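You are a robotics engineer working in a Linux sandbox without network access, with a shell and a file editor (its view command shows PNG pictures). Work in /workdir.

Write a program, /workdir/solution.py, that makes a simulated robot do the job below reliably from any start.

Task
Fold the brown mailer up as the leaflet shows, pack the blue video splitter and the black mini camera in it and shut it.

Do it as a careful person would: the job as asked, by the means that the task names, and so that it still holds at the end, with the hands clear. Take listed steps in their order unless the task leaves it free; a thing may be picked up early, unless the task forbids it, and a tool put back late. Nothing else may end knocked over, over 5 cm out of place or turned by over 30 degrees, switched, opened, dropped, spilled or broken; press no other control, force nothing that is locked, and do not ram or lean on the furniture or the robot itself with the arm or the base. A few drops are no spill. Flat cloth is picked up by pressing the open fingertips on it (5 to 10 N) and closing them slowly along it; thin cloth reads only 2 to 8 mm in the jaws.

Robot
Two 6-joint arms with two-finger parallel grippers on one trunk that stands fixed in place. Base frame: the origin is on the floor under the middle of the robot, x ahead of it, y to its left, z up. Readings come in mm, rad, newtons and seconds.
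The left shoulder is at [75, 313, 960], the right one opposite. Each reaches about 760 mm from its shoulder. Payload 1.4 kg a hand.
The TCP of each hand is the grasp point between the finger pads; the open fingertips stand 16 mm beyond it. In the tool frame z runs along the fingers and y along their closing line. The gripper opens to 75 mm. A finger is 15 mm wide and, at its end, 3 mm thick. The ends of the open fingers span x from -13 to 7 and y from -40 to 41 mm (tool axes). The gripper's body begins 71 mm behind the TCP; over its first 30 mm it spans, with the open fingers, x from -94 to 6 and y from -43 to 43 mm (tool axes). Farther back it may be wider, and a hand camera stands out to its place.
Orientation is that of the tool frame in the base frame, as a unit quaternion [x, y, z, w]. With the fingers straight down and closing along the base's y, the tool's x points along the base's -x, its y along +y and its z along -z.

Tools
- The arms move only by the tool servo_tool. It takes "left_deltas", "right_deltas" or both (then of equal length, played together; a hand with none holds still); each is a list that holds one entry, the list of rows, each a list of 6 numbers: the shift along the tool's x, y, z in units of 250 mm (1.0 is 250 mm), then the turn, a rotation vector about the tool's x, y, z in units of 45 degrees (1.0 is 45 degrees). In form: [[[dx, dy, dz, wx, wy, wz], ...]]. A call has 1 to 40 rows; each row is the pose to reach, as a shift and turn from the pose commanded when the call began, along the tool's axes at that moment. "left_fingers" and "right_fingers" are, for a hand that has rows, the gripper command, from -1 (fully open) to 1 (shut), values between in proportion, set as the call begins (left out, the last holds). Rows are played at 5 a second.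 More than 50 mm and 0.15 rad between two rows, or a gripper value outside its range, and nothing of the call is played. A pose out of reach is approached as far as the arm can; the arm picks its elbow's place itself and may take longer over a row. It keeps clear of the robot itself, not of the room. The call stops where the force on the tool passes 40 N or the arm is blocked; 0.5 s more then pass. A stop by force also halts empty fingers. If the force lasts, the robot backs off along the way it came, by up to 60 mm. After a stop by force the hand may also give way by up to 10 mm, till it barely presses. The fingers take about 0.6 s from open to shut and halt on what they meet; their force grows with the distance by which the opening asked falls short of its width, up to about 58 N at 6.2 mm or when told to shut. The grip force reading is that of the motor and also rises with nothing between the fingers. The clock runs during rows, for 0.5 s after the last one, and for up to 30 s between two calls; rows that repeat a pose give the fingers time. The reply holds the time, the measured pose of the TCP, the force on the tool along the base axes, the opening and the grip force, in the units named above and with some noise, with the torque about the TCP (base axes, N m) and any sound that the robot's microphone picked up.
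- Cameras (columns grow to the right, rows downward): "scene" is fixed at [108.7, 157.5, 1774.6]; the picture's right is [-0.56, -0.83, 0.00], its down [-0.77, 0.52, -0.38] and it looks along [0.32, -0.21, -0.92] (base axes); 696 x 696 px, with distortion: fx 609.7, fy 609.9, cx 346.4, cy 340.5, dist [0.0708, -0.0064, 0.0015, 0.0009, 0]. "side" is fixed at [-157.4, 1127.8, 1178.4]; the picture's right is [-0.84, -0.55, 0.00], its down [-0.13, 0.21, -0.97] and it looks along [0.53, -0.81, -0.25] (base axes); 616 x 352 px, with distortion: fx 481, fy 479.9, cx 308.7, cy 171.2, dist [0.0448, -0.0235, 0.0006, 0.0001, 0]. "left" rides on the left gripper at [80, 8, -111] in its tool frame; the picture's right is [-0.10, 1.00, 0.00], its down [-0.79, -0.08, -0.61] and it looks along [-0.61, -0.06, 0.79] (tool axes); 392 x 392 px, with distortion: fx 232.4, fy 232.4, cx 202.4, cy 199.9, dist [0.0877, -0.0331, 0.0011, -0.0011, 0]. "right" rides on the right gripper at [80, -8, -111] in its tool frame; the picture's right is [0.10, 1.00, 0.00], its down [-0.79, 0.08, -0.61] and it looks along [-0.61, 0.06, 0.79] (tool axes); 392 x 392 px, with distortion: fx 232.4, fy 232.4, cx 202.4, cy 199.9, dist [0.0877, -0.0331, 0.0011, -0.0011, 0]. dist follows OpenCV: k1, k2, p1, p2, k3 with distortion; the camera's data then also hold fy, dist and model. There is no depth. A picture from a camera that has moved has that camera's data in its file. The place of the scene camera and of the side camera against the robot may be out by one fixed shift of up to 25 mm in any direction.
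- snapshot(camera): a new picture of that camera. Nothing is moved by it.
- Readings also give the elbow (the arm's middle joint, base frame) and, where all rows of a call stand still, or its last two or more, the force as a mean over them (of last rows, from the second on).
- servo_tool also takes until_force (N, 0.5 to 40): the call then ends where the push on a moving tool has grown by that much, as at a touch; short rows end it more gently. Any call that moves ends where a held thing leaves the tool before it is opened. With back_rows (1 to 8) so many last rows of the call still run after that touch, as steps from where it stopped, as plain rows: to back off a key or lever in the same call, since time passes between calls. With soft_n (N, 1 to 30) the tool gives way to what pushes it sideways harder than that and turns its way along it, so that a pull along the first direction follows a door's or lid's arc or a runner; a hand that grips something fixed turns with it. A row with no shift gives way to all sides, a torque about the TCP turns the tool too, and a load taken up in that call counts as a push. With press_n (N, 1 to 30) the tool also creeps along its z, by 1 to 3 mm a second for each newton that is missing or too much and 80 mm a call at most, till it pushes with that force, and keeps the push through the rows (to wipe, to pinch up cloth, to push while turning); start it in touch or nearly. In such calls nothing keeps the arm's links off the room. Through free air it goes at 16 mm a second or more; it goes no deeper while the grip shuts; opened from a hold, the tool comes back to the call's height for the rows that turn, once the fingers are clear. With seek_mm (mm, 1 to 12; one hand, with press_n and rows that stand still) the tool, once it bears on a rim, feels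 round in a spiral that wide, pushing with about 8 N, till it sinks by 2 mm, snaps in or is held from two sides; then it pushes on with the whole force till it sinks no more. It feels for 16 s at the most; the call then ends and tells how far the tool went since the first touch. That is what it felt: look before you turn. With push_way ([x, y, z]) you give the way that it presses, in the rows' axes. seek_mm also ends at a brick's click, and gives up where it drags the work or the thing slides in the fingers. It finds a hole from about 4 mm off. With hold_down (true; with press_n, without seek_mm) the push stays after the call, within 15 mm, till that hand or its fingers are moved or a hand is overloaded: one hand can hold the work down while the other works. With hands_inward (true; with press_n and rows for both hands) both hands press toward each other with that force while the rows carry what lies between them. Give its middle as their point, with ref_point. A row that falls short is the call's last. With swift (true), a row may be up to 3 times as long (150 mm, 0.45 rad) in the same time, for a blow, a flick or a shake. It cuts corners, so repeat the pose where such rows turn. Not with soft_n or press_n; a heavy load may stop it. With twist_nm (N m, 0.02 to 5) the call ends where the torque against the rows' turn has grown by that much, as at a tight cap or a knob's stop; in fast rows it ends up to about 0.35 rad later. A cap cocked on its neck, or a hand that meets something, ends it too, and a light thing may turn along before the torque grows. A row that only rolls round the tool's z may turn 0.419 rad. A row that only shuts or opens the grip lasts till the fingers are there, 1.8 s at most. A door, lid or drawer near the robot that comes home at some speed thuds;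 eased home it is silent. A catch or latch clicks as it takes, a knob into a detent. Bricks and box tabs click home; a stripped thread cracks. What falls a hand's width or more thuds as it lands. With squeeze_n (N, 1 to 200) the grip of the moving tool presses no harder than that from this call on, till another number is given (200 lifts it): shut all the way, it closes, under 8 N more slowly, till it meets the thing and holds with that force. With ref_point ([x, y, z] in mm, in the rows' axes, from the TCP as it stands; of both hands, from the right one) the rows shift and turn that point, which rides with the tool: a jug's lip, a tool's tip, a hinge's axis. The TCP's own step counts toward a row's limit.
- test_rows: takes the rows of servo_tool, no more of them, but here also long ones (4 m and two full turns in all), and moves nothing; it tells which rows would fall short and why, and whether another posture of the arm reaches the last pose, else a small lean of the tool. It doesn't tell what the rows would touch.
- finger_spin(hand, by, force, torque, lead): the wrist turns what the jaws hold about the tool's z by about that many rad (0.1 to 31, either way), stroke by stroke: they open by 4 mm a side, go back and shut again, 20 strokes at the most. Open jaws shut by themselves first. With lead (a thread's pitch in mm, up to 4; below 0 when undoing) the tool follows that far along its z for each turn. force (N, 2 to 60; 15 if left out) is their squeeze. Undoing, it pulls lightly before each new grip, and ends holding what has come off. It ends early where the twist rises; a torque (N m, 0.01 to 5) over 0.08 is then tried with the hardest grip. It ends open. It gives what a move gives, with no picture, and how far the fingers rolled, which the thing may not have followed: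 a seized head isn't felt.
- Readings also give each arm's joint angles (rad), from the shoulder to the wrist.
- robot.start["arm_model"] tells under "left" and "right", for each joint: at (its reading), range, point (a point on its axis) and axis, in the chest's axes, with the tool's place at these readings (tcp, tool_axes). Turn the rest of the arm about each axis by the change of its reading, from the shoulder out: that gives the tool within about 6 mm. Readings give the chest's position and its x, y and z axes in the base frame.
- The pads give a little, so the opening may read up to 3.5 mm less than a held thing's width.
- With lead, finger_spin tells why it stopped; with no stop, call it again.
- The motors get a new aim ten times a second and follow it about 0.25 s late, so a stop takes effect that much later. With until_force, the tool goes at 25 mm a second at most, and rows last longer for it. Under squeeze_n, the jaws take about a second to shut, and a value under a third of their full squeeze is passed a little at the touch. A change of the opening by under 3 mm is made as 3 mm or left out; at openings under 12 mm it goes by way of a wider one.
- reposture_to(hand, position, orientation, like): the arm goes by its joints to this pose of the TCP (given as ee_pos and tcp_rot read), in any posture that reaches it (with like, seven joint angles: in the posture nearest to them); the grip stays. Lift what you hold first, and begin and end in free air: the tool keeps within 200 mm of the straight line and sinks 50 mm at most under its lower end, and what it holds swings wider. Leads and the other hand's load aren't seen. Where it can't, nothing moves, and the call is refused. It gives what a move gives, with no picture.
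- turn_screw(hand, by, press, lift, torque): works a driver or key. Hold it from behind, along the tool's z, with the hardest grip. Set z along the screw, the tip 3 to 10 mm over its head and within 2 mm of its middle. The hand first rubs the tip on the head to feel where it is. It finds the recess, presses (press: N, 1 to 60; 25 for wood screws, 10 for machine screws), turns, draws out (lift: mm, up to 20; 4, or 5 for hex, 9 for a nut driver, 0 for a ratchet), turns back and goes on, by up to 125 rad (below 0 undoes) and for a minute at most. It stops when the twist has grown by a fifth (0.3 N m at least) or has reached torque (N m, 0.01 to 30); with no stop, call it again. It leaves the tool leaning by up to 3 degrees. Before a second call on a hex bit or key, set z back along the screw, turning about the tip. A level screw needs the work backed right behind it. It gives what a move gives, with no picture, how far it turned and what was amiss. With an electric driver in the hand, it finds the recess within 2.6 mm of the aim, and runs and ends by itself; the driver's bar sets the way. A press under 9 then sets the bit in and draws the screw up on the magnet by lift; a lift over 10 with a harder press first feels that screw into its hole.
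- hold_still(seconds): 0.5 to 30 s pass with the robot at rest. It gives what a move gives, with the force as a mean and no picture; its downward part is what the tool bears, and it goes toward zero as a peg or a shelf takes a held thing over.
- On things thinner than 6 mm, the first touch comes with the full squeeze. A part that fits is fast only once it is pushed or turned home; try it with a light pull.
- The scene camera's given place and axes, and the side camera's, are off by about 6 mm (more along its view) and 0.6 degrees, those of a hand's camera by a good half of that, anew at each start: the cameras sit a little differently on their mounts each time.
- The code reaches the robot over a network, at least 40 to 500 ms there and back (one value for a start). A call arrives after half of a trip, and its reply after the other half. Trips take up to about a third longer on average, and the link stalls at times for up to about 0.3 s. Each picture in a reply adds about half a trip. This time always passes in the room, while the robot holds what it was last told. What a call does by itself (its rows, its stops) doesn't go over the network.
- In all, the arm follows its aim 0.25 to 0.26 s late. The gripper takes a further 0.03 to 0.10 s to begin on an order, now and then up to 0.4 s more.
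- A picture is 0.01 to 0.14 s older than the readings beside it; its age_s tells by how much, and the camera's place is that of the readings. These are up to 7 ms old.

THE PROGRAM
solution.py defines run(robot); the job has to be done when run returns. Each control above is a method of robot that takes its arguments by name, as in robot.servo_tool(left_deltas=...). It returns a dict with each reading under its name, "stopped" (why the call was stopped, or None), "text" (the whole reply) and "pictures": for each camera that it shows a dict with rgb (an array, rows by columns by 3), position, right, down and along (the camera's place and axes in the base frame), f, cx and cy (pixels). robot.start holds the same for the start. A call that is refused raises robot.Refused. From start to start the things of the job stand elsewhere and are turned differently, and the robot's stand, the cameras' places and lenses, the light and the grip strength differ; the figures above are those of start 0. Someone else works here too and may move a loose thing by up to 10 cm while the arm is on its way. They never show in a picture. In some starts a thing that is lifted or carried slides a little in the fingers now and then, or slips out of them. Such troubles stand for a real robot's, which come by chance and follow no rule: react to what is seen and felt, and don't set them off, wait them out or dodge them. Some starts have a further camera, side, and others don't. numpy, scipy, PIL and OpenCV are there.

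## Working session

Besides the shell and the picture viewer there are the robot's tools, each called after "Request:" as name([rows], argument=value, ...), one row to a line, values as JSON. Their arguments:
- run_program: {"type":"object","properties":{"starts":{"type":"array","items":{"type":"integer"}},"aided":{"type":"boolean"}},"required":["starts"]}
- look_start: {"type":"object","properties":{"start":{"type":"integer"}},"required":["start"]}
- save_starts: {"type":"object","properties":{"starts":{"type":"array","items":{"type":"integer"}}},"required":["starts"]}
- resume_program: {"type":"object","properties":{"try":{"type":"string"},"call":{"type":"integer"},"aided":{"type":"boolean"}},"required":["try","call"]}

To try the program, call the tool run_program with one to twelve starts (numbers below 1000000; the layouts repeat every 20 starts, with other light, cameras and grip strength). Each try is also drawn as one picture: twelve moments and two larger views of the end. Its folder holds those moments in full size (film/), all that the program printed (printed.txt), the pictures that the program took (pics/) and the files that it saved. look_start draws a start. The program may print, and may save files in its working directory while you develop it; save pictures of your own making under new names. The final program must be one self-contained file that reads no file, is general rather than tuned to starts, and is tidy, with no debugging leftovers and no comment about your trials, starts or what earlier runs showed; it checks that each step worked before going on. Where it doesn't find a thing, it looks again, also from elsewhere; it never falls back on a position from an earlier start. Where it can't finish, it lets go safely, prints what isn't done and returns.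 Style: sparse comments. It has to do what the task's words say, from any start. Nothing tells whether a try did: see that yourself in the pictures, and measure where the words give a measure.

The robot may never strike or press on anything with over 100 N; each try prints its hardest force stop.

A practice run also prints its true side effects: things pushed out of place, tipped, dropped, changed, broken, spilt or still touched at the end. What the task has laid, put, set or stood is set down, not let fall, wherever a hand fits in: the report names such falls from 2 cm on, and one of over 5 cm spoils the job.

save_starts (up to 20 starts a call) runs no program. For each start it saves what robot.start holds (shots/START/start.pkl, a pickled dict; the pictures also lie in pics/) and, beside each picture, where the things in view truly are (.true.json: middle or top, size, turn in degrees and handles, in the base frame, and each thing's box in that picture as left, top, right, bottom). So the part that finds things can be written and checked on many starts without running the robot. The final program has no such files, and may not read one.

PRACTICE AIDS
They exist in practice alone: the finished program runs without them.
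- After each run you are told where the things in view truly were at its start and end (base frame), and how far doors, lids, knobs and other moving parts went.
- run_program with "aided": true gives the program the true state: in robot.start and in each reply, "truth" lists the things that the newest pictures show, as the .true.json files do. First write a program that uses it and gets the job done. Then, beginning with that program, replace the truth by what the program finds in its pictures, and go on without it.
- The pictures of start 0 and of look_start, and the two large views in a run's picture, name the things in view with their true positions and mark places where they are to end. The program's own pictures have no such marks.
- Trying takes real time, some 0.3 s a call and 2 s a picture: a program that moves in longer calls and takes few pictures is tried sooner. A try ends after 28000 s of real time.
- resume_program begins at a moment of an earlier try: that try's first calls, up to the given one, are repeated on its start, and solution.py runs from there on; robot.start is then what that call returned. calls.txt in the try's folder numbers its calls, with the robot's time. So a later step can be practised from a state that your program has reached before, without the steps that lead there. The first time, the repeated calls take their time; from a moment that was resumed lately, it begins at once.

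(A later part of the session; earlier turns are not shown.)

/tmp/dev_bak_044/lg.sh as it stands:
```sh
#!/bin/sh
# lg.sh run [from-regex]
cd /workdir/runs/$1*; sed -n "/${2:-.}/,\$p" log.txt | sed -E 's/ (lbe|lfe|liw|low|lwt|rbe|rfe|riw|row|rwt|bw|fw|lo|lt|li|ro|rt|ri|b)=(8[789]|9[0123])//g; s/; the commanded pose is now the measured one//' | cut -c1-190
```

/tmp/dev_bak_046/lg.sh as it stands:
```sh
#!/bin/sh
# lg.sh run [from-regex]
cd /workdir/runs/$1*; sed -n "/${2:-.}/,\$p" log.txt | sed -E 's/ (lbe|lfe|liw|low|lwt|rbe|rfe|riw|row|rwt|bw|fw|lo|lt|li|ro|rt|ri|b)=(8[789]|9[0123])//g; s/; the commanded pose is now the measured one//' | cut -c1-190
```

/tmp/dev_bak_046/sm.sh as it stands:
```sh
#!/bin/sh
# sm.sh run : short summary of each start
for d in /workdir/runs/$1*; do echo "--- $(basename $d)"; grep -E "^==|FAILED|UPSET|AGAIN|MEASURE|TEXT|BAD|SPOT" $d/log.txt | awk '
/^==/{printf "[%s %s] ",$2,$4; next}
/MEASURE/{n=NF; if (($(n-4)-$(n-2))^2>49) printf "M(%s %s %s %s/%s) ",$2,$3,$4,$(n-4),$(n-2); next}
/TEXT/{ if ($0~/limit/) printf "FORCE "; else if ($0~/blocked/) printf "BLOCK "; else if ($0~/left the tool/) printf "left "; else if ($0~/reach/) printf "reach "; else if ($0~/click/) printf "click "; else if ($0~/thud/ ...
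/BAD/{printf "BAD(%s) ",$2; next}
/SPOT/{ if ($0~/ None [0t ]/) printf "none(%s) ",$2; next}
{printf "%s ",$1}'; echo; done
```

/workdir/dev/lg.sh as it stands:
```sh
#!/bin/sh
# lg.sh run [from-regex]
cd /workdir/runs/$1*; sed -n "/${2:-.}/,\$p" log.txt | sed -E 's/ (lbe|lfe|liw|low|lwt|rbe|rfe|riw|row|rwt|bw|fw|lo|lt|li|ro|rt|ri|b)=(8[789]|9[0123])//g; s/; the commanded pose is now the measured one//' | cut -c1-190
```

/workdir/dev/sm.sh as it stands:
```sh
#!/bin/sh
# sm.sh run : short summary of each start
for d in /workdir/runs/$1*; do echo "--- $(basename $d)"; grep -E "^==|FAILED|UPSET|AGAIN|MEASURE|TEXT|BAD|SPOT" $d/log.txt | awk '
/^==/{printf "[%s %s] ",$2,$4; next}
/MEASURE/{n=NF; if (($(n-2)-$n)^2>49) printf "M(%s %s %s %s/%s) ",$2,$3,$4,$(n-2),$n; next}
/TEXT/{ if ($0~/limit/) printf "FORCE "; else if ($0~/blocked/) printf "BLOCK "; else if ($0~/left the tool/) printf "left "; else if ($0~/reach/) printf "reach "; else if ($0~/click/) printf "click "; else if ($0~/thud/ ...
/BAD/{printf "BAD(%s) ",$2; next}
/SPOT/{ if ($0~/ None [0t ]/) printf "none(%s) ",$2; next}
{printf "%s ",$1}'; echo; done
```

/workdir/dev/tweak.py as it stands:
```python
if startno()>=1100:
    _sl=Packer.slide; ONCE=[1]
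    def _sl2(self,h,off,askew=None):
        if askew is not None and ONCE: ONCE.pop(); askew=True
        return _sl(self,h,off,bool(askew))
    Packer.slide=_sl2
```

Request:
run_program(starts=[1012,1072,1007,1013,1017,1019,1100,1110,1114,1111], aided=true)

```text
start 1012: the program ran to its end; ended at 571 s after 335 calls; force stops 0; side effects: none; picture: runs/056_start1012/film.png
truly, at the start (base frame, mm): brown mailer middle [328.0, 77.0, 741.0], turned -100.0 degrees; blue video splitter middle [557.0, -145.0, 750.0], turned 21.0 degrees; brown mailer inside top [332.0, 76.0, 743.0], turned -100.0 degrees; black mini camera middle [498.0, 303.0, 751.0], turned 96.0 degrees; folded work shorts middle [358.0, 578.0, 764.0], turned -89.0 degrees; folded work shorts middle [352.0, 570.0, 748.0], turned -91.0 degrees; top tool cabinet drawer middle [501.0, -600.0, 872.0], slid to 0.0 (shut 0.0, open 375.0); second tool cabinet drawer middle [501.0, -600.0, 779.0], slid to 0.0 (shut 0.0, open 375.0); brown mailer right inner wall middle [290.0, -136.0, 741.0], turned to 0.0 degrees (shut 90.0, open 0.0); brown mailer left inner wall middle [367.0, 290.0, 741.0], turned to 0.0 degrees (shut 90.0, open 0.0); brown mailer right wall top middle [297.0, -100.0, 741.0], turned to 0.0 degrees (shut 90.0, open 0.0); third tool cabinet drawer middle [501.0, -600.0, 685.0], slid to 0.0 (shut 0.0, open 375.0); brown mailer left wall top middle [360.0, 254.0, 741.0], turned to 0.0 degrees (shut 90.0, open 0.0); brown mailer left front ear middle [262.0, 222.0, 741.0], turned to -0.0 degrees (shut 90.0, open 0.0); brown mailer right outer wall middle [303.0, -63.0, 741.0], turned to -0.0 degrees (shut 90.0, open 0.0); brown mailer left outer wall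 middle [354.0, 217.0, 741.0], turned to -0.0 degrees (shut 90.0, open 0.0)
truly, at the end (base frame, mm): brown mailer middle [373.0, 104.0, 741.0], turned -90.0 degrees; blue video splitter middle [391.0, 81.0, 753.0], turned 92.0 degrees; brown mailer inside top [377.0, 104.0, 743.0], turned -90.0 degrees; black mini camera middle [389.0, 165.0, 754.0], turned -1.0 degrees; folded work shorts middle [358.0, 578.0, 764.0], turned -89.0 degrees; folded work shorts middle [352.0, 570.0, 748.0], turned -91.0 degrees; top tool cabinet drawer middle [501.0, -600.0, 872.0], slid to 0.0 (shut 0.0, open 375.0); brown mailer left wall top middle [373.0, 209.0, 810.0], turned to 88.8 degrees (shut 90.0, open 0.0); brown mailer left front ear middle [340.0, 209.0, 774.0], turned to 89.6 degrees (shut 90.0, open 0.0); brown mailer left outer wall middle [373.0, 213.0, 776.0], turned to 89.6 degrees (shut 90.0, open 0.0); brown mailer left inner wall middle [373.0, 206.0, 776.0], turned to 90.6 degrees (shut 90.0, open 0.0); brown mailer left lid wing middle [374.0, 202.0, 782.0], turned to 89.1 degrees (shut 90.0, open 0.0); second tool cabinet drawer middle [501.0, -600.0, 779.0], slid to 0.0 (shut 0.0, open 375.0); brown mailer left back ear middle [405.0, 210.0, 774.0], turned to 89.5 degrees (shut 90.0, open 0.0)
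truly, parts that move: top tool cabinet drawer slides from 0 (shut) to 375 (open) mm: 0 at the start, 0 to 0 on the way, 0 at the end; second tool cabinet drawer slides from 0 (shut) to 375 (open) mm: 0 at the start, 0 to 0 on the way, 0 at the end; brown mailer right inner wall turns from 90 (shut) to 0 (open) degrees: 0 at the start, 0 to 107.8 on the way, 90.6 at the end; brown mailer left inner wall turns from 90 (shut) to 0 (open) degrees: 0 at the start, 0 to 103.4 on the way, 90.6 at the end; brown mailer right wall top turns from 90 (shut) to 0 (open) degrees: 0 at the start, 0 to 98.1 on the way, 89.7 at the end; third tool cabinet drawer slides from 0 (shut) to 375 (open) mm: 0 at the start, 0 to 0 on the way, 0 at the end; brown mailer left wall top turns from 90 (shut) to 0 (open) degrees: 0 at the start, 0 to 97.8 on the way, 88.8 at the end; brown mailer left front ear turns from 90 (shut) to 0 (open) degrees: -0 at the start, -78.1 to 172 on the way, 89.6 at the end
The mailer is packed and shut.

start 1072: the program ran to its end; ended at 575 s after 341 calls; force stops 0; side effects: none; picture: runs/056_start1072/film.png
truly, at the start (base frame, mm): brown mailer middle [329.0, 77.0, 741.0], turned -100.0 degrees; blue video splitter middle [557.0, -145.0, 750.0], turned 21.0 degrees; brown mailer inside top [332.0, 76.0, 743.0], turned -100.0 degrees; black mini camera middle [498.0, 303.0, 751.0], turned 96.0 degrees; folded work shorts middle [358.0, 578.0, 764.0], turned -89.0 degrees; folded work shorts middle [352.0, 569.0, 748.0], turned -91.0 degrees; top tool cabinet drawer middle [501.0, -600.0, 872.0], slid to 0.0 (shut 0.0, open 375.0); second tool cabinet drawer middle [501.0, -600.0, 779.0], slid to 0.0 (shut 0.0, open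 375.0); brown mailer right inner wall middle [290.0, -136.0, 741.0], turned to 0.0 degrees (shut 90.0, open 0.0); brown mailer left inner wall middle [367.0, 290.0, 741.0], turned to 0.0 degrees (shut 90.0, open 0.0); third tool cabinet drawer middle [501.0, -600.0, 685.0], slid to 0.0 (shut 0.0, open 375.0); brown mailer right wall top middle [297.0, -100.0, 741.0], turned to 0.0 degrees (shut 90.0, open 0.0); brown mailer left wall top middle [360.0, 254.0, 741.0], turned to 0.0 degrees (shut 90.0, open 0.0); brown mailer left front ear middle [262.0, 222.0, 741.0], turned to -0.0 degrees (shut 90.0, open 0.0); brown mailer right outer wall middle [303.0, -63.0, 741.0], turned to -0.0 degrees (shut 90.0, open 0.0); brown mailer left outer wall middle [354.0, 217.0, 741.0], turned to -0.0 degrees (shut 90.0, open 0.0)
truly, at the end (base frame, mm): brown mailer middle [371.0, 101.0, 741.0], turned -90.0 degrees; blue video splitter middle [389.0, 73.0, 753.0], turned 91.0 degrees; brown mailer inside top [375.0, 101.0, 743.0], turned -90.0 degrees; black mini camera middle [387.0, 157.0, 754.0], turned -91.0 degrees; folded work shorts middle [358.0, 578.0, 764.0], turned -89.0 degrees; folded work shorts middle [352.0, 569.0, 748.0], turned -91.0 degrees; top tool cabinet drawer middle [501.0, -600.0, 872.0], slid to 0.0 (shut 0.0, open 375.0); brown mailer left wall top middle [371.0, 206.0, 810.0], turned to 88.4 degrees (shut 90.0, open 0.0); brown mailer left front ear middle [338.0, 206.0, 774.0], turned to 89.5 degrees (shut 90.0, open 0.0); brown mailer left outer wall middle [371.0, 209.0, 776.0], turned to 89.6 degrees (shut 90.0, open 0.0); brown mailer left inner wall middle [371.0, 202.0, 776.0], turned to 91.0 degrees (shut 90.0, open 0.0); brown mailer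 left lid wing middle [372.0, 198.0, 782.0], turned to 89.1 degrees (shut 90.0, open 0.0); second tool cabinet drawer middle [501.0, -600.0, 779.0], slid to 0.0 (shut 0.0, open 375.0); brown mailer left back ear middle [403.0, 206.0, 774.0], turned to 89.5 degrees (shut 90.0, open 0.0)
truly, parts that move: top tool cabinet drawer slides from 0 (shut) to 375 (open) mm: 0 at the start, 0 to 0 on the way, 0 at the end; second tool cabinet drawer slides from 0 (shut) to 375 (open) mm: 0 at the start, 0 to 0 on the way, 0 at the end; brown mailer right inner wall turns from 90 (shut) to 0 (open) degrees: 0 at the start, 0 to 111.1 on the way, 90.7 at the end; brown mailer left inner wall turns from 90 (shut) to 0 (open) degrees: 0 at the start, -0.1 to 103.8 on the way, 91 at the end; third tool cabinet drawer slides from 0 (shut) to 375 (open) mm: 0 at the start, 0 to 0 on the way, 0 at the end; brown mailer right wall top turns from 90 (shut) to 0 (open) degrees: 0 at the start, 0 to 98.1 on the way, 88.9 at the end; brown mailer left wall top turns from 90 (shut) to 0 (open) degrees: 0 at the start, 0 to 97.8 on the way, 88.4 at the end; brown mailer left front ear turns from 90 (shut) to 0 (open) degrees: -0 at the start, -78.4 to 172 on the way, 89.5 at the end
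The mailer is packed and shut.

start 1007: the program ran to its end; ended at 644 s after 360 calls; force stops 0; side effects: none; picture: runs/056_start1007/film.png
truly, at the start (base frame, mm): brown mailer middle [297.0, 14.0, 741.0], turned -108.0 degrees; blue video splitter middle [528.0, -193.0, 750.0], turned 146.0 degrees; brown mailer inside top [301.0, 13.0, 743.0], turned -108.0 degrees; black mini camera middle [570.0, 252.0, 751.0], turned -87.0 degrees; folded work shorts middle [358.0, 528.0, 764.0], turned -89.0 degrees; folded work shorts middle [352.0, 519.0, 748.0], turned -91.0 degrees; top tool cabinet drawer middle [501.0, -650.0, 872.0], slid to 0.0 (shut 0.0, open 375.0); brown mailer right inner wall middle [231.0, -192.0, 741.0], turned to 0.0 degrees (shut 90.0, open 0.0); second tool cabinet drawer middle [501.0, -650.0, 779.0], slid to 0.0 (shut 0.0, open 375.0); brown mailer right wall top middle [242.0, -157.0, 741.0], turned to 0.0 degrees (shut 90.0, open 0.0); brown mailer left inner wall middle [363.0, 220.0, 741.0], turned to 0.0 degrees (shut 90.0, open 0.0); brown mailer right back ear middle [344.0, -139.0, 741.0], turned to 0.0 degrees (shut 90.0, open 0.0); brown mailer right outer wall middle [254.0, -122.0, 741.0], turned to -0.0 degrees (shut 90.0, open 0.0); brown mailer right lid wing middle [436.0, -159.0, 741.0], turned to 0.0 degrees (shut 90.0, open 0.0); third tool cabinet drawer middle [501.0, -650.0, 685.0], slid to 0.0 (shut 0.0, open 375.0); brown mailer left wall top middle [352.0, 185.0, 741.0], turned to 0.0 degrees (shut 90.0, open 0.0)
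truly, at the end (base frame, mm): brown mailer middle [367.0, 64.0, 741.0], turned -91.0 degrees; blue video splitter middle [384.0, 40.0, 753.0], turned -90.0 degrees; brown mailer inside top [371.0, 64.0, 743.0], turned -91.0 degrees; black mini camera middle [384.0, 120.0, 754.0], turned -93.0 degrees; folded work shorts middle [358.0, 528.0, 764.0], turned -89.0 degrees; folded work shorts middle [352.0, 519.0, 748.0], turned -91.0 degrees; top tool cabinet drawer middle [501.0, -650.0, 872.0], slid to 0.0 (shut 0.0, open 375.0); brown mailer left wall top middle [368.0, 169.0, 810.0], turned to 87.5 degrees (shut 90.0, open 0.0); brown mailer left front ear middle [335.0, 169.0, 774.0], turned to 89.5 degrees (shut 90.0, open 0.0); brown mailer left outer wall middle [368.0, 172.0, 776.0], turned to 89.6 degrees (shut 90.0, open 0.0); second tool cabinet drawer middle [501.0, -650.0, 779.0], slid to 0.0 (shut 0.0, open 375.0); brown mailer left inner wall middle [368.0, 165.0, 776.0], turned to 91.9 degrees (shut 90.0, open 0.0); brown mailer left lid wing middle [369.0, 161.0, 782.0], turned to 89.1 degrees (shut 90.0, open 0.0); brown mailer left back ear middle [400.0, 168.0, 774.0], turned to 89.5 degrees (shut 90.0, open 0.0)
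truly, parts that move: top tool cabinet drawer slides from 0 (shut) to 375 (open) mm: 0 at the start, 0 to 0 on the way, 0 at the end; brown mailer right inner wall turns from 90 (shut) to 0 (open) degrees: 0 at the start, 0 to 107.2 on the way, 86 at the end; second tool cabinet drawer slides from 0 (shut) to 375 (open) mm: 0 at the start, 0 to 0 on the way, 0 at the end; brown mailer right wall top turns from 90 (shut) to 0 (open) degrees: 0 at the start, 0 to 98.1 on the way, 94.4 at the end; brown mailer left inner wall turns from 90 (shut) to 0 (open) degrees: 0 at the start, 0 to 108.4 on the way, 91.9 at the end; brown mailer right back ear turns from 90 (shut) to 0 (open) degrees: 0 at the start, 0 to 172 on the way, 89.5 at the end; brown mailer right outer wall turns from 90 (shut) to 0 (open) degrees: -0 at the start, -0 to 90.4 on the way, 89.6 at the end; brown mailer right lid wing turns from 90 (shut) to 0 (open) degrees: 0 at the start, -3.5 to 105.3 on the way, 88.1 at the end
The mailer is packed and shut.

start 1013: the program ran to its end; ended at 603 s after 363 calls; force stops 0; side effects: none; picture: runs/056_start1013/film.png
truly, at the start (base frame, mm): brown mailer middle [376.0, 4.0, 741.0], turned -97.0 degrees; blue video splitter middle [643.0, -294.0, 750.0], turned -82.0 degrees; brown mailer inside top [380.0, 3.0, 743.0], turned -97.0 degrees; black mini camera middle [660.0, 191.0, 751.0], turned 100.0 degrees; folded work shorts middle [408.0, 428.0, 764.0], turned -89.0 degrees; folded work shorts middle [402.0, 419.0, 748.0], turned -91.0 degrees; top tool cabinet drawer middle [551.0, -750.0, 872.0], slid to 0.0 (shut 0.0, open 375.0); brown mailer left inner wall middle [403.0, 219.0, 741.0], turned to 0.0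 degrees (shut 90.0, open 0.0); second tool cabinet drawer middle [551.0, -750.0, 779.0], slid to 0.0 (shut 0.0, open 375.0); brown mailer right inner wall middle [348.0, -211.0, 741.0], turned to 0.0 degrees (shut 90.0, open 0.0); brown mailer left wall top middle [398.0, 182.0, 741.0], turned to 0.0 degrees (shut 90.0, open 0.0); brown mailer right wall top middle [353.0, -175.0, 741.0], turned to 0.0 degrees (shut 90.0, open 0.0); third tool cabinet drawer middle [551.0, -750.0, 685.0], slid to 0.0 (shut 0.0, open 375.0); brown mailer left front ear middle [301.0, 146.0, 741.0], turned to -0.0 degrees (shut 90.0, open 0.0); brown mailer left outer wall middle [394.0, 145.0, 741.0], turned to -0.0 degrees (shut 90.0, open 0.0); brown mailer right outer wall middle [358.0, -137.0, 741.0], turned to -0.0 degrees (shut 90.0, open 0.0)
truly, at the end (base frame, mm): brown mailer middle [394.0, -15.0, 741.0], turned -88.0 degrees; blue video splitter middle [414.0, -43.0, 753.0], turned 92.0 degrees; brown mailer inside top [398.0, -15.0, 743.0], turned -88.0 degrees; black mini camera middle [411.0, 46.0, 754.0], turned 1.0 degrees; folded work shorts middle [408.0, 428.0, 764.0], turned -89.0 degrees; folded work shorts middle [402.0, 419.0, 748.0], turned -91.0 degrees; brown mailer right wall top middle [397.0, -120.0, 809.0], turned to 92.1 degrees (shut 90.0, open 0.0); brown mailer right front ear middle [364.0, -121.0, 774.0], turned to 89.5 degrees (shut 90.0, open 0.0)
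truly, parts that move: top tool cabinet drawer slides from 0 (shut) to 375 (open) mm: 0 at the start, 0 to 0 on the way, 0 at the end; brown mailer left inner wall turns from 90 (shut) to 0 (open) degrees: 0 at the start, 0 to 107.3 on the way, 91.3 at the end; second tool cabinet drawer slides from 0 (shut) to 375 (open) mm: 0 at the start, 0 to 0 on the way, 0 at the end; brown mailer right inner wall turns from 90 (shut) to 0 (open) degrees: 0 at the start, 0 to 107.6 on the way, 88.2 at the end; brown mailer left wall top turns from 90 (shut) to 0 (open) degrees: 0 at the start, 0 to 98.2 on the way, 87.9 at the end; brown mailer right wall top turns from 90 (shut) to 0 (open) degrees: 0 at the start, 0 to 98 on the way, 92.1 at the end; third tool cabinet drawer slides from 0 (shut) to 375 (open) mm: 0 at the start, 0 to 0 on the way, 0 at the end; brown mailer left front ear turns from 90 (shut) to 0 (open) degrees: -0 at the start, -75.5 to 172 on the way, 89.5 at the end
The mailer is packed and shut.

start 1017: the program ran to its end; ended at 726 s after 374 calls; force stops 1, the hardest at 40 N; side effects: none; picture: runs/056_start1017/film.png
truly, at the start (base frame, mm): brown mailer middle [376.0, 7.0, 741.0], turned -82.0 degrees; blue video splitter middle [632.0, -157.0, 750.0], turned -105.0 degrees; brown mailer inside top [380.0, 7.0, 743.0], turned -82.0 degrees; black mini camera middle [455.0, 233.0, 751.0], turned 6.0 degrees; folded work shorts middle [408.0, 528.0, 764.0], turned -89.0 degrees; folded work shorts middle [402.0, 519.0, 748.0], turned -91.0 degrees; top tool cabinet drawer middle [551.0, -650.0, 872.0], slid to 0.0 (shut 0.0, open 375.0); brown mailer left inner wall middle [346.0, 221.0, 741.0], turned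 to 0.0 degrees (shut 90.0, open 0.0); brown mailer right inner wall middle [407.0, -208.0, 741.0], turned to 0.0 degrees (shut 90.0, open 0.0); brown mailer left wall top middle [351.0, 185.0, 741.0], turned to 0.0 degrees (shut 90.0, open 0.0); second tool cabinet drawer middle [551.0, -650.0, 779.0], slid to 0.0 (shut 0.0, open 375.0); brown mailer right wall top middle [401.0, -171.0, 741.0], turned to 0.0 degrees (shut 90.0, open 0.0); brown mailer right front ear middle [304.0, -136.0, 741.0], turned to -0.0 degrees (shut 90.0, open 0.0); brown mailer left outer wall middle [356.0, 148.0, 741.0], turned to -0.0 degrees (shut 90.0, open 0.0); brown mailer right outer wall middle [396.0, -134.0, 741.0], turned to -0.0 degrees (shut 90.0, open 0.0)
truly, at the end (base frame, mm): brown mailer middle [380.0, 66.0, 741.0], turned -92.0 degrees; blue video splitter middle [399.0, 44.0, 753.0], turned 89.0 degrees; brown mailer inside top [384.0, 66.0, 743.0], turned -92.0 degrees; black mini camera middle [399.0, 126.0, 754.0], turned -4.0 degrees; folded work shorts middle [408.0, 528.0, 764.0], turned -89.0 degrees; folded work shorts middle [402.0, 519.0, 748.0], turned -91.0 degrees; brown mailer left wall top middle [384.0, 171.0, 810.0], turned to 88.7 degrees (shut 90.0, open 0.0); brown mailer left front ear middle [351.0, 172.0, 774.0], turned to 89.5 degrees (shut 90.0, open 0.0); brown mailer left outer wall middle [384.0, 174.0, 776.0], turned to 89.6 degrees (shut 90.0, open 0.0); brown mailer left inner wall middle [384.0, 167.0, 776.0], turned to 90.7 degrees (shut 90.0, open 0.0); brown mailer left lid wing middle [385.0, 163.0, 782.0], turned to 89.1 degrees (shut 90.0, open 0.0); top tool cabinet drawer middle [551.0, -650.0, 872.0], slid to 0.0 (shut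 0.0, open 375.0); brown mailer left back ear middle [416.0, 170.0, 774.0], turned to 89.5 degrees (shut 90.0, open 0.0)
truly, parts that move: top tool cabinet drawer slides from 0 (shut) to 375 (open) mm: 0 at the start, 0 to 0 on the way, 0 at the end; brown mailer left inner wall turns from 90 (shut) to 0 (open) degrees: 0 at the start, 0 to 110.9 on the way, 90.7 at the end; brown mailer right inner wall turns from 90 (shut) to 0 (open) degrees: 0 at the start, 0 to 110.3 on the way, 90.5 at the end; brown mailer left wall top turns from 90 (shut) to 0 (open) degrees: 0 at the start, 0 to 98.1 on the way, 88.7 at the end; second tool cabinet drawer slides from 0 (shut) to 375 (open) mm: 0 at the start, 0 to 0 on the way, 0 at the end; brown mailer right wall top turns from 90 (shut) to 0 (open) degrees: 0 at the start, 0 to 98.1 on the way, 89.9 at the end; brown mailer right front ear turns from 90 (shut) to 0 (open) degrees: -0 at the start, -77.3 to 172 on the way, 89.7 at the end; brown mailer left outer wall turns from 90 (shut) to 0 (open) degrees: -0 at the start, -0.1 to 90.4 on the way, 89.6 at the end
The mailer is packed and shut.

start 1019: the program ran to its end; ended at 673 s after 332 calls; force stops 0; side effects: none; picture: runs/056_start1019/film.png
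truly, at the start (base frame, mm): brown mailer middle [388.0, 49.0, 741.0], turned -106.0 degrees; blue video splitter middle [599.0, -200.0, 750.0], turned 143.0 degrees; brown mailer inside top [392.0, 48.0, 743.0], turned -106.0 degrees; black mini camera middle [556.0, 269.0, 751.0], turned 23.0 degrees; folded work shorts middle [408.0, 528.0, 764.0], turned -89.0 degrees; folded work shorts middle [402.0, 519.0, 748.0], turned -91.0 degrees; top tool cabinet drawer middle [551.0, -650.0, 872.0], slid to 0.0 (shut 0.0, open 375.0); brown mailer right inner wall middle [329.0, -159.0, 741.0], turned to 0.0 degrees (shut 90.0, open 0.0); brown mailer left inner wall middle [447.0, 258.0, 741.0], turned to 0.0 degrees (shut 90.0, open 0.0); second tool cabinet drawer middle [551.0, -650.0, 779.0], slid to 0.0 (shut 0.0, open 375.0); brown mailer right wall top middle [339.0, -124.0, 741.0], turned to 0.0 degrees (shut 90.0, open 0.0); brown mailer left front ear middle [336.0, 201.0, 741.0], turned to -0.0 degrees (shut 90.0, open 0.0); brown mailer left wall top middle [437.0, 222.0, 741.0], turned to 0.0 degrees (shut 90.0, open 0.0); brown mailer right outer wall middle [349.0, -88.0, 741.0], turned to -0.0 degrees (shut 90.0, open 0.0); brown mailer left outer wall middle [427.0, 186.0, 741.0], turned to -0.0 degrees (shut 90.0, open 0.0); brown mailer right back ear middle [440.0, -102.0, 741.0], turned to 0.0 degrees (shut 90.0, open 0.0)
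truly, at the end (base frame, mm): brown mailer middle [381.0, 63.0, 741.0], turned -85.0 degrees; blue video splitter middle [400.0, 42.0, 753.0], turned -84.0 degrees; brown mailer inside top [385.0, 64.0, 743.0], turned -85.0 degrees; black mini camera middle [556.0, 269.0, 751.0], turned 23.0 degrees; folded work shorts middle [408.0, 528.0, 764.0], turned -89.0 degrees; folded work shorts middle [402.0, 519.0, 748.0], turned -91.0 degrees; brown mailer left wall top middle [371.0, 168.0, 810.0], turned to 88.5 degrees (shut 90.0, open 0.0); brown mailer left front ear middle [339.0, 165.0, 774.0], turned to 89.5 degrees (shut 90.0, open 0.0); top tool cabinet drawer middle [551.0, -650.0, 872.0], slid to 0.0 (shut 0.0, open 375.0); brown mailer left outer wall middle [371.0, 171.0, 776.0], turned to 89.6 degrees (shut 90.0, open 0.0); brown mailer left inner wall middle [372.0, 164.0, 776.0], turned to 90.9 degrees (shut 90.0, open 0.0); brown mailer left lid wing middle [373.0, 160.0, 782.0], turned to 89.1 degrees (shut 90.0, open 0.0); brown mailer left back ear middle [403.0, 171.0, 774.0], turned to 89.5 degrees (shut 90.0, open 0.0); second tool cabinet drawer middle [551.0, -650.0, 779.0], slid to 0.0 (shut 0.0, open 375.0)
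truly, parts that move: top tool cabinet drawer slides from 0 (shut) to 375 (open) mm: 0 at the start, 0 to 0 on the way, 0 at the end; brown mailer right inner wall turns from 90 (shut) to 0 (open) degrees: 0 at the start, 0 to 104.1 on the way, 85.5 at the end; brown mailer left inner wall turns from 90 (shut) to 0 (open) degrees: 0 at the start, 0 to 111.6 on the way, 90.9 at the end; second tool cabinet drawer slides from 0 (shut) to 375 (open) mm: 0 at the start, 0 to 0 on the way, 0 at the end; brown mailer right wall top turns from 90 (shut) to 0 (open) degrees: 0 at the start, 0 to 98 on the way, 94.8 at the end; brown mailer left front ear turns from 90 (shut) to 0 (open) degrees: -0 at the start, -77 to 172 on the way, 89.5 at the end; brown mailer left wall top turns from 90 (shut) to 0 (open) degrees: 0 at the start, 0 to 97.8 on the way, 88.5 at the end; brown mailer right outer wall turns from 90 (shut) to 0 (open) degrees: -0 at the start, -0 to 90.4 on the way, 89.7 at the end
The mailer is packed and shut.

start 1100: the program ran to its end; ended at 756 s after 381 calls; force stops 0; side effects: none; picture: runs/056_start1100/film.png
truly, at the start (base frame, mm): brown mailer middle [388.0, 78.0, 741.0], turned -107.0 degrees; blue video splitter middle [634.0, -148.0, 750.0], turned 117.0 degrees; brown mailer inside top [392.0, 77.0, 743.0], turned -107.0 degrees; black mini camera middle [640.0, 245.0, 751.0], turned -14.0 degrees; brown mailer front wall middle [299.0, 105.0, 741.0], turned to 0.0 degrees (shut 90.0, open 0.0); brown mailer left front ear middle [337.0, 230.0, 741.0], turned to -0.0 degrees (shut 90.0, open 0.0); top tool cabinet drawer middle [551.0, -600.0, 872.0], slid to 0.0 (shut 0.0, open 375.0); brown mailer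 left outer wall middle [428.0, 215.0, 741.0], turned to -0.0 degrees (shut 90.0, open 0.0); brown mailer left wall top middle [439.0, 251.0, 741.0], turned to 0.0 degrees (shut 90.0, open 0.0); brown mailer right front ear middle [263.0, -21.0, 741.0], turned to -0.0 degrees (shut 90.0, open 0.0); brown mailer left inner wall middle [449.0, 286.0, 741.0], turned to 0.0 degrees (shut 90.0, open 0.0); second tool cabinet drawer middle [551.0, -600.0, 779.0], slid to 0.0 (shut 0.0, open 375.0); brown mailer back wall middle [477.0, 52.0, 741.0], turned to -0.0 degrees (shut 90.0, open 0.0); brown mailer left back ear middle [513.0, 178.0, 741.0], turned to 0.0 degrees (shut 90.0, open 0.0); brown mailer right outer wall middle [347.0, -58.0, 741.0], turned to -0.0 degrees (shut 90.0, open 0.0); brown mailer right inner wall middle [326.0, -129.0, 741.0], turned to 0.0 degrees (shut 90.0, open 0.0)
truly, at the end (base frame, mm): brown mailer middle [377.0, 92.0, 741.0], turned -86.0 degrees; blue video splitter middle [395.0, 74.0, 753.0], turned -84.0 degrees; brown mailer inside top [381.0, 93.0, 743.0], turned -86.0 degrees; black mini camera middle [388.0, 158.0, 754.0], turned -88.0 degrees; folded work shorts middle [408.0, 578.0, 764.0], turned -89.0 degrees; folded work shorts middle [402.0, 570.0, 748.0], turned -91.0 degrees; brown mailer left wall top middle [369.0, 197.0, 810.0], turned to 88.1 degrees (shut 90.0, open 0.0); brown mailer left front ear middle [336.0, 195.0, 774.0], turned to 89.5 degrees (shut 90.0, open 0.0); brown mailer left outer wall middle [369.0, 201.0, 776.0], turned to 89.6 degrees (shut 90.0, open 0.0); brown mailer left inner wall middle [370.0, 194.0, 776.0], turned to 91.3 degrees (shut 90.0, open 0.0); brown mailer left lid wing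 middle [371.0, 190.0, 782.0], turned to 89.1 degrees (shut 90.0, open 0.0); brown mailer left back ear middle [401.0, 200.0, 774.0], turned to 89.5 degrees (shut 90.0, open 0.0); top tool cabinet drawer middle [551.0, -600.0, 872.0], slid to 0.0 (shut 0.0, open 375.0); second tool cabinet drawer middle [551.0, -600.0, 779.0], slid to 0.0 (shut 0.0, open 375.0)
truly, parts that move: brown mailer front wall turns from 90 (shut) to 0 (open) degrees: 0 at the start, 0 to 161 on the way, 89.3 at the end; brown mailer left front ear turns from 90 (shut) to 0 (open) degrees: -0 at the start, -77.3 to 172 on the way, 89.5 at the end; top tool cabinet drawer slides from 0 (shut) to 375 (open) mm: 0 at the start, 0 to 0 on the way, 0 at the end; brown mailer left outer wall turns from 90 (shut) to 0 (open) degrees: -0 at the start, -0 to 90.4 on the way, 89.6 at the end; brown mailer left wall top turns from 90 (shut) to 0 (open) degrees: 0 at the start, 0 to 97.9 on the way, 88.1 at the end; brown mailer right front ear turns from 90 (shut) to 0 (open) degrees: -0 at the start, -77.3 to 172 on the way, 89.8 at the end; brown mailer left inner wall turns from 90 (shut) to 0 (open) degrees: 0 at the start, 0 to 106.8 on the way, 91.3 at the end; second tool cabinet drawer slides from 0 (shut) to 375 (open) mm: 0 at the start, 0 to 0 on the way, 0 at the end
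The mailer is packed and shut.

start 1110: the program ran to its end; ended at 619 s after 362 calls; force stops 0; side effects: none; picture: runs/056_start1110/film.png
truly, at the start (base frame, mm): brown mailer middle [321.0, 24.0, 741.0], turned -92.0 degrees; blue video splitter middle [498.0, -166.0, 750.0], turned -2.0 degrees; brown mailer inside top [325.0, 24.0, 743.0], turned -92.0 degrees; black mini camera middle [539.0, 335.0, 751.0], turned -146.0 degrees; folded work shorts middle [358.0, 578.0, 764.0], turned -89.0 degrees; folded work shorts middle [352.0, 570.0, 748.0], turned -91.0 degrees; top tool cabinet drawer middle [501.0, -600.0, 872.0], slid to 0.0 (shut 0.0, open 375.0); second tool cabinet drawer middle [501.0, -600.0, 779.0], slid to 0.0 (shut 0.0, open 375.0); brown mailer right inner wall middle [314.0, -192.0, 741.0], turned to 0.0 degrees (shut 90.0, open 0.0); brown mailer right wall top middle [315.0, -155.0, 741.0], turned to 0.0 degrees (shut 90.0, open 0.0); third tool cabinet drawer middle [501.0, -600.0, 685.0], slid to 0.0 (shut 0.0, open 375.0); brown mailer right outer wall middle [316.0, -118.0, 741.0], turned to -0.0 degrees (shut 90.0, open 0.0); brown mailer left inner wall middle [328.0, 241.0, 741.0], turned to 0.0 degrees (shut 90.0, open 0.0); brown mailer right front ear middle [225.0, -104.0, 741.0], turned to -0.0 degrees (shut 90.0, open 0.0); brown mailer right back ear middle [408.0, -110.0, 741.0], turned to 0.0 degrees (shut 90.0, open 0.0); brown mailer left wall top middle [327.0, 204.0, 741.0], turned to 0.0 degrees (shut 90.0, open 0.0)
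truly, at the end (base frame, mm): brown mailer middle [375.0, 101.0, 741.0], turned -85.0 degrees; blue video splitter middle [394.0, 81.0, 753.0], turned 97.0 degrees; brown mailer inside top [379.0, 102.0, 743.0], turned -85.0 degrees; black mini camera middle [385.0, 162.0, 754.0], turned -176.0 degrees; folded work shorts middle [358.0, 578.0, 764.0], turned -89.0 degrees; folded work shorts middle [352.0, 570.0, 748.0], turned -91.0 degrees; top tool cabinet drawer middle [501.0, -600.0, 872.0], slid to 0.0 (shut 0.0, open 375.0); brown mailer left wall top middle [365.0, 206.0, 810.0], turned to 87.0 degrees (shut 90.0, open 0.0); brown mailer left front ear middle [332.0, 203.0, 774.0], turned to 89.5 degrees (shut 90.0, open 0.0); brown mailer left outer wall middle [365.0, 210.0, 776.0], turned to 89.6 degrees (shut 90.0, open 0.0); second tool cabinet drawer middle [501.0, -600.0, 779.0], slid to 0.0 (shut 0.0, open 375.0); brown mailer left inner wall middle [366.0, 202.0, 776.0], turned to 92.4 degrees (shut 90.0, open 0.0); brown mailer left lid wing middle [367.0, 199.0, 782.0], turned to 89.1 degrees (shut 90.0, open 0.0); brown mailer left back ear middle [397.0, 209.0, 774.0], turned to 89.5 degrees (shut 90.0, open 0.0); third tool cabinet drawer middle [501.0, -600.0, 685.0], slid to 0.0 (shut 0.0, open 375.0)
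truly, parts that move: top tool cabinet drawer slides from 0 (shut) to 375 (open) mm: 0 at the start, 0 to 0 on the way, 0 at the end; second tool cabinet drawer slides from 0 (shut) to 375 (open) mm: 0 at the start, 0 to 0 on the way, 0 at the end; brown mailer right inner wall turns from 90 (shut) to 0 (open) degrees: 0 at the start, 0 to 111.5 on the way, 89.1 at the end; brown mailer right wall top turns from 90 (shut) to 0 (open) degrees: 0 at the start, 0 to 97.8 on the way, 91.3 at the end; third tool cabinet drawer slides from 0 (shut) to 375 (open) mm: 0 at the start, 0 to 0 on the way, 0 at the end; brown mailer right outer wall turns from 90 (shut) to 0 (open) degrees: -0 at the start, -0.2 to 90.4 on the way, 89.6 at the end; brown mailer left inner wall turns from 90 (shut) to 0 (open) degrees: 0 at the start, 0 to 112.7 on the way, 92.4 at the end; brown mailer right front ear turns from 90 (shut) to 0 (open) degrees: -0 at the start, -77.6 to 172 on the way, 89.5 at the end
The mailer is packed and shut.

start 1114: the program ran to its end; ended at 700 s after 362 calls; force stops 0; side effects: none; picture: runs/056_start1114/film.png
truly, at the start (base frame, mm): brown mailer middle [342.0, 9.0, 741.0], turned -75.0 degrees; blue video splitter middle [620.0, -125.0, 750.0], turned 54.0 degrees; brown mailer inside top [345.0, 10.0, 743.0], turned -75.0 degrees; black mini camera middle [486.0, 288.0, 751.0], turned 45.0 degrees; brown mailer right front ear middle [287.0, -141.0, 741.0], turned to -0.0 degrees (shut 90.0, open 0.0); brown mailer right outer wall middle [378.0, -128.0, 741.0], turned to -0.0 degrees (shut 90.0, open 0.0); brown mailer right wall top middle [388.0, -165.0, 741.0], turned to 0.0 degrees (shut 90.0, open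 0.0); brown mailer front wall middle [252.0, -15.0, 741.0], turned to 0.0 degrees (shut 90.0, open 0.0); brown mailer right inner wall middle [397.0, -200.0, 741.0], turned to 0.0 degrees (shut 90.0, open 0.0); brown mailer right back ear middle [464.0, -94.0, 741.0], turned to 0.0 degrees (shut 90.0, open 0.0); folded work shorts middle [408.0, 578.0, 764.0], turned -89.0 degrees; folded work shorts middle [402.0, 569.0, 748.0], turned -91.0 degrees; brown mailer back wall middle [432.0, 33.0, 741.0], turned to -0.0 degrees (shut 90.0, open 0.0); brown mailer left front ear middle [219.0, 113.0, 741.0], turned to -0.0 degrees (shut 90.0, open 0.0); brown mailer right lid wing middle [552.0, -61.0, 741.0], turned to 0.0 degrees (shut 90.0, open 0.0); brown mailer left outer wall middle [305.0, 147.0, 741.0], turned to -0.0 degrees (shut 90.0, open 0.0)
truly, at the end (base frame, mm): brown mailer middle [372.0, 95.0, 741.0], turned -84.0 degrees; blue video splitter middle [392.0, 74.0, 753.0], turned 100.0 degrees; brown mailer inside top [376.0, 95.0, 743.0], turned -84.0 degrees; black mini camera middle [382.0, 156.0, 754.0], turned 5.0 degrees; folded work shorts middle [408.0, 578.0, 764.0], turned -89.0 degrees; folded work shorts middle [402.0, 569.0, 748.0], turned -91.0 degrees; brown mailer left wall top middle [362.0, 199.0, 810.0], turned to 87.5 degrees (shut 90.0, open 0.0); brown mailer left front ear middle [329.0, 196.0, 774.0], turned to 89.5 degrees (shut 90.0, open 0.0); brown mailer left outer wall middle [361.0, 203.0, 776.0], turned to 89.6 degrees (shut 90.0, open 0.0); brown mailer left inner wall middle [362.0, 195.0, 776.0], turned to 91.9 degrees (shut 90.0, open 0.0); brown mailer left lid wing middle [363.0, 192.0, 782.0], turned to 89.1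 degrees (shut 90.0, open 0.0); brown mailer left back ear middle [393.0, 202.0, 774.0], turned to 89.5 degrees (shut 90.0, open 0.0); top tool cabinet drawer middle [551.0, -600.0, 872.0], slid to 0.0 (shut 0.0, open 375.0); second tool cabinet drawer middle [551.0, -600.0, 779.0], slid to 0.0 (shut 0.0, open 375.0)
truly, parts that move: brown mailer right front ear turns from 90 (shut) to 0 (open) degrees: -0 at the start, -77.4 to 172 on the way, 89.8 at the end; brown mailer right outer wall turns from 90 (shut) to 0 (open) degrees: -0 at the start, -0 to 90.4 on the way, 89.6 at the end; brown mailer right wall top turns from 90 (shut) to 0 (open) degrees: 0 at the start, 0 to 97.9 on the way, 90.1 at the end; brown mailer front wall turns from 90 (shut) to 0 (open) degrees: 0 at the start, 0 to 161 on the way, 89.3 at the end; brown mailer right inner wall turns from 90 (shut) to 0 (open) degrees: 0 at the start, 0 to 110.7 on the way, 90.2 at the end; brown mailer right back ear turns from 90 (shut) to 0 (open) degrees: 0 at the start, 0 to 172 on the way, 90 at the end; brown mailer back wall turns from 90 (shut) to 0 (open) degrees: -0 at the start, -0 to 91.4 on the way, 91.1 at the end; brown mailer left front ear turns from 90 (shut) to 0 (open) degrees: -0 at the start, -77.4 to 172 on the way, 89.5 at the end
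The mailer is packed and shut.

start 1111: the program ran to its end; ended at 685 s after 391 calls; force stops 1, the hardest at 40 N; side effects: none; picture: runs/056_start1111/film.png
truly, at the start (base frame, mm): brown mailer middle [290.0, -87.0, 741.0], turned -80.0 degrees; blue video splitter middle [498.0, -282.0, 750.0], turned -8.0 degrees; brown mailer inside top [294.0, -86.0, 743.0], turned -80.0 degrees; black mini camera middle [403.0, 159.0, 751.0], turned 109.0 degrees; brown mailer left outer wall middle [264.0, 53.0, 741.0], turned to -0.0 degrees (shut 90.0, open 0.0); brown mailer left wall top middle [257.0, 90.0, 741.0], turned to 0.0 degrees (shut 90.0, open 0.0); brown mailer left back ear middle [356.0, 59.0, 741.0], turned to 0.0 degrees (shut 90.0, open 0.0); brown mailer left inner wall middle [251.0, 126.0, 741.0], turned to 0.0 degrees (shut 90.0, open 0.0); brown mailer left front ear middle [176.0, 26.0, 741.0], turned to -0.0 degrees (shut 90.0, open 0.0); brown mailer back wall middle [382.0, -70.0, 741.0], turned to -0.0 degrees (shut 90.0, open 0.0); brown mailer front wall middle [199.0, -104.0, 741.0], turned to 0.0 degrees (shut 90.0, open 0.0); brown mailer left lid wing middle [449.0, 67.0, 741.0], turned to 0.0 degrees (shut 90.0, open 0.0); top tool cabinet drawer middle [501.0, -750.0, 872.0], slid to 0.0 (shut 0.0, open 375.0); brown mailer lid middle [471.0, -53.0, 741.0], turned to -0.0 degrees (shut 90.0, open 0.0); second tool cabinet drawer middle [501.0, -750.0, 779.0], slid to 0.0 (shut 0.0, open 375.0); brown mailer right back ear middle [404.0, -199.0, 741.0], turned to 0.0 degrees (shut 90.0, open 0.0)
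truly, at the end (base frame, mm): brown mailer middle [390.0, -23.0, 741.0], turned -92.0 degrees; blue video splitter middle [407.0, -49.0, 753.0], turned 88.0 degrees; brown mailer inside top [394.0, -23.0, 743.0], turned -92.0 degrees; black mini camera middle [412.0, 29.0, 754.0], turned 178.0 degrees; folded work shorts middle [358.0, 428.0, 764.0], turned -89.0 degrees; folded work shorts middle [352.0, 419.0, 748.0], turned -91.0 degrees; top tool cabinet drawer middle [501.0, -750.0, 872.0], slid to 0.0 (shut 0.0, open 375.0); brown mailer right wall top middle [386.0, -128.0, 809.0], turned to 94.9 degrees (shut 90.0, open 0.0); brown mailer right front ear middle [353.0, -127.0, 774.0], turned to 89.5 degrees (shut 90.0, open 0.0)
truly, parts that move: brown mailer left outer wall turns from 90 (shut) to 0 (open) degrees: -0 at the start, -0 to 90.4 on the way, 89.6 at the end; brown mailer left wall top turns from 90 (shut) to 0 (open) degrees: 0 at the start, 0 to 98 on the way, 88.3 at the end; brown mailer left back ear turns from 90 (shut) to 0 (open) degrees: 0 at the start, 0 to 172 on the way, 89.5 at the end; brown mailer left inner wall turns from 90 (shut) to 0 (open) degrees: 0 at the start, 0 to 105.2 on the way, 91 at the end; brown mailer left front ear turns from 90 (shut) to 0 (open) degrees: -0 at the start, -75.3 to 172 on the way, 89.5 at the end; brown mailer back wall turns from 90 (shut) to 0 (open) degrees: -0 at the start, -0 to 91.7 on the way, 91.1 at the end; brown mailer front wall turns from 90 (shut) to 0 (open) degrees: 0 at the start, 0 to 160.4 on the way, 89.3 at the end; brown mailer left lid wing turns from 90 (shut) to 0 (open) degrees: 0 at the start, -2.3 to 103 on the way, 89.1 at the end
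The mailer is packed and shut.
```

```bash
cd /workdir; : > dev/tweak.py; sh dev/sm.sh 056; sh dev/lg.sh 056_start1019 '^== splitter' | sed -n '1,/== wings/p'; grep -h "SPOT.*boxed" runs/04[3-9]_*/log.txt runs/05[0-6]_*/log.txt | grep "SPOT scene" | grep -v "boxed None" | cut -c1-150; ls runs/056_start1019/pics | grep scene.png
```

```text
--- 056_start1007
[survey 0] [clearC 12] [clearS 17] AGAIN [earR 33] [earL 49] [square 65] [front 102] [fears 115] [hold 145] [sides 170] M(left left outer 24/nan) click M(right right outer 22/nan) click [splitter 228] none(scene) [backS 248] [camera 248] none(scene) [wings 271] [flap 294] [tuckw 310] AGAIN [shut 331] AGAIN M(scene lid 91 91/nan) [end 360] 
--- 056_start1012
[survey 0] [clearC 12] [clearS 17] [earR 18] [earL 34] [square 49] [front 86] [fears 99] [hold 129] [sides 154] M(left left outer 24/nan) click M(right right outer 24/nan) click [splitter 206] none(scene) [backS 226] [camera 226] none(scene) [wings 246] [flap 269] [tuckw 285] AGAIN [shut 306] AGAIN M(scene lid 92 92/nan) [end 335] 
--- 056_start1013
[survey 0] [clearC 12] AGAIN [clearS 32] [earR 33] [earL 49] [square 64] [front 101] [fears 114] [hold 144] [sides 169] M(left left outer 23/nan) click M(right right outer 24/nan) click [splitter 221] none(scene) [backS 241] [camera 241] none(scene) left AGAIN none(scene) [wings 274] [flap 297] [tuckw 313] AGAIN [shut 334] AGAIN M(scene lid 88 88/nan) [end 363] 
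--- 056_start1017
[survey 0] [clearC 12] AGAIN [clearS 32] AGAIN AGAIN [earR 56] [earL 72] [square 87] [front 124] [fears 137] [hold 167] [sides 192] M(left left outer 24/nan) click M(right right outer 24/nan) FORCE [splitter 245] none(scene) [backS 265] [camera 265] none(scene) [wings 285] [flap 308] [tuckw 324] AGAIN [shut 345] AGAIN M(scene lid 88 88/nan) [end 374] 
--- 056_start1019
[survey 0] [clearC 12] [clearS 17] AGAIN [earR 33] [earL 49] [square 64] [front 101] [fears 114] [hold 144] [sides 169] M(left left outer 24/nan) click M(right right outer 24/nan) click BLOCK [splitter 222] none(scene) [backS 242] [camera 242] [wings 243] [flap 266] [tuckw 282] AGAIN [shut 303] AGAIN M(scene lid 88 88/nan) [end 332] 
--- 056_start1072
[survey 0] [clearC 12] [clearS 17] [earR 18] [earL 34] [square 49] [front 86] [fears 99] [hold 129] [sides 154] M(left left outer 24/nan) click M(right right outer 23/nan) click [splitter 212] none(scene) [backS 232] [camera 232] none(scene) [wings 252] [flap 275] [tuckw 291] AGAIN [shut 312] AGAIN M(scene lid 88 88/nan) [end 341] 
--- 056_start1100
[survey 0] [clearC 12] AGAIN [clearS 32] AGAIN [earR 51] [earL 67] [square 82] [front 119] [fears 132] [hold 162] [sides 187] M(left left outer 25/nan) click M(right right outer 24/nan) click [splitter 239] none(scene) BAD(right) [backS 260] [camera 260] none(scene) [wings 280] [flap 315] [tuckw 331] AGAIN [shut 352] AGAIN M(scene lid 91 91/nan) [end 381] 
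--- 056_start1110
[survey 0] [clearC 12] [clearS 17] AGAIN [earR 33] [earL 49] [square 64] [front 101] [fears 114] [hold 144] [sides 169] M(left left outer 25/nan) click M(right right outer 23/nan) click [splitter 221] none(scene) [backS 241] [camera 241] none(scene) [wings 261] [flap 296] [tuckw 312] AGAIN [shut 333] AGAIN M(scene lid 88 88/nan) [end 362] 
--- 056_start1111
[survey 0] [clearC 12] AGAIN [clearS 32] AGAIN [earR 48] [earL 64] [square 79] [front 116] [fears 129] [hold 159] [sides 184] M(left left outer 24/nan) FORCE click M(right right outer 24/nan) click [splitter 237] none(scene) [backS 257] [camera 257] none(scene) none(scene) [wings 290] [flap 325] [tuckw 341] AGAIN [shut 362] AGAIN M(scene lid 90 90/nan) [end 391] 
--- 056_start1114
[survey 0] [clearC 12] AGAIN [clearS 32] [earR 33] [earL 49] [square 64] [front 101] [fears 114] [hold 144] [sides 169] M(left left outer 24/nan) click M(right right outer 23/nan) click [splitter 221] none(scene) [backS 241] [camera 241] none(scene) [wings 261] [flap 296] [tuckw 312] AGAIN [shut 333] AGAIN M(scene lid 80 80/nan) [end 362] 
== splitter call 222 wall 952
  SPOT scene the video splitter boxed None 0.88 0.87 0.84 0.67 true [('593,-199,750', -154.0, 0)] local None
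  SPOT scene the video splitter  587,-206,24 0.88 0.87 0.84 0.68 true [('593,-199,750', -154.0, 0)] local 265,175,0
  GRIP cost,az,pitch,roll,jaws 30,204,15,-6,64
unpark:1 #225 456s R 248,-162,240 e-4,0,-5 F1,-2,-2 w75/0 l=-0 @408,64,-88
route:14 #226 459s R 268,148,59 e2,-8,-10 F0,-7,-0 w64/0 l=-0 @408,64,-88
  SPOT right the video splitter  586,-212,24 0.97 0.96 0.91 true [('593,-199,750', -154.0, 0)] local 271,173,0
pick:21 #229 464s R 272,171,3 e-0,-1,-4 F0,1,2 w64/0 l=-0 @408,64,-88
pick:22 #230 466s R 272,172,2 e0,-0,-3 F-1,5,3 w44/50 l=-0 @408,64,-88
pick:27 #231 468s R 271,149,60 e-2,-5,-9 F-1,6,-2 w44/50 l=-0 @408,64,-88
route:14 #232 472s R 26,-39,108 e-1,-5,-9 F2,-2,-1 w44/50 l=-0 @408,64,-88
  see right OK 119 153 pose 406.3,57.0,-89.5 moved -1.1,1.7,-0.7 f=90
put:7 #235 475s R 26,-33,105 e-1,-3,-4 F3,-1,-0 w44/51 l=-0 @408,64,-88
put:9 #236 478s R 29,15,12 e2,-3,-1 F2,-2,4 w44/50 l=-0 @408,64,-88
put:12 #237 480s R 27,18,16 e-1,2,-0 F-2,3,-1 w55/0 l=-0 @406,64,-88
put:13 #238 483s R 27,-37,129 e-1,1,1 F0,0,-2 w55/0 l=-0 @405,64,-88
  SPOT right the video splitter boxed 423,38,92 0.91 0.89 0.88 true [('422,42,753', -88.0, 0)] local 20,16,0
route:14 #241 489s R 257,-156,244 e1,2,-1 F0,1,1 w75/0 l=-0 @405,64,-88
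park:6 #242 491s R 528,-211,243 e3,-1,-2 F-1,-1,-1 w75/0 @405,64,-88
== backS call 242 wall 1004
== camera call 242 wall 1004
  SPOT scene the mini camera boxed 361,143,77 0.89 0.89 0.88 0.85 true [('556,269,751', 23.0, 0)] local -87,-44,0
== wings call 243 wall 1007
  SPOT scene the mini camera boxed 361,143,77 0.89 0.89 0.88 0.85 true [('556,269,751', 23.0, 0)] local -87,-44,0
000_scene.png
002_scene.png
003_scene.png
021_scene.png
022_scene.png
042_scene.png
203_scene.png
261_scene.png
262_scene.png
282_scene.png
340_scene.png
375_scene.png
```

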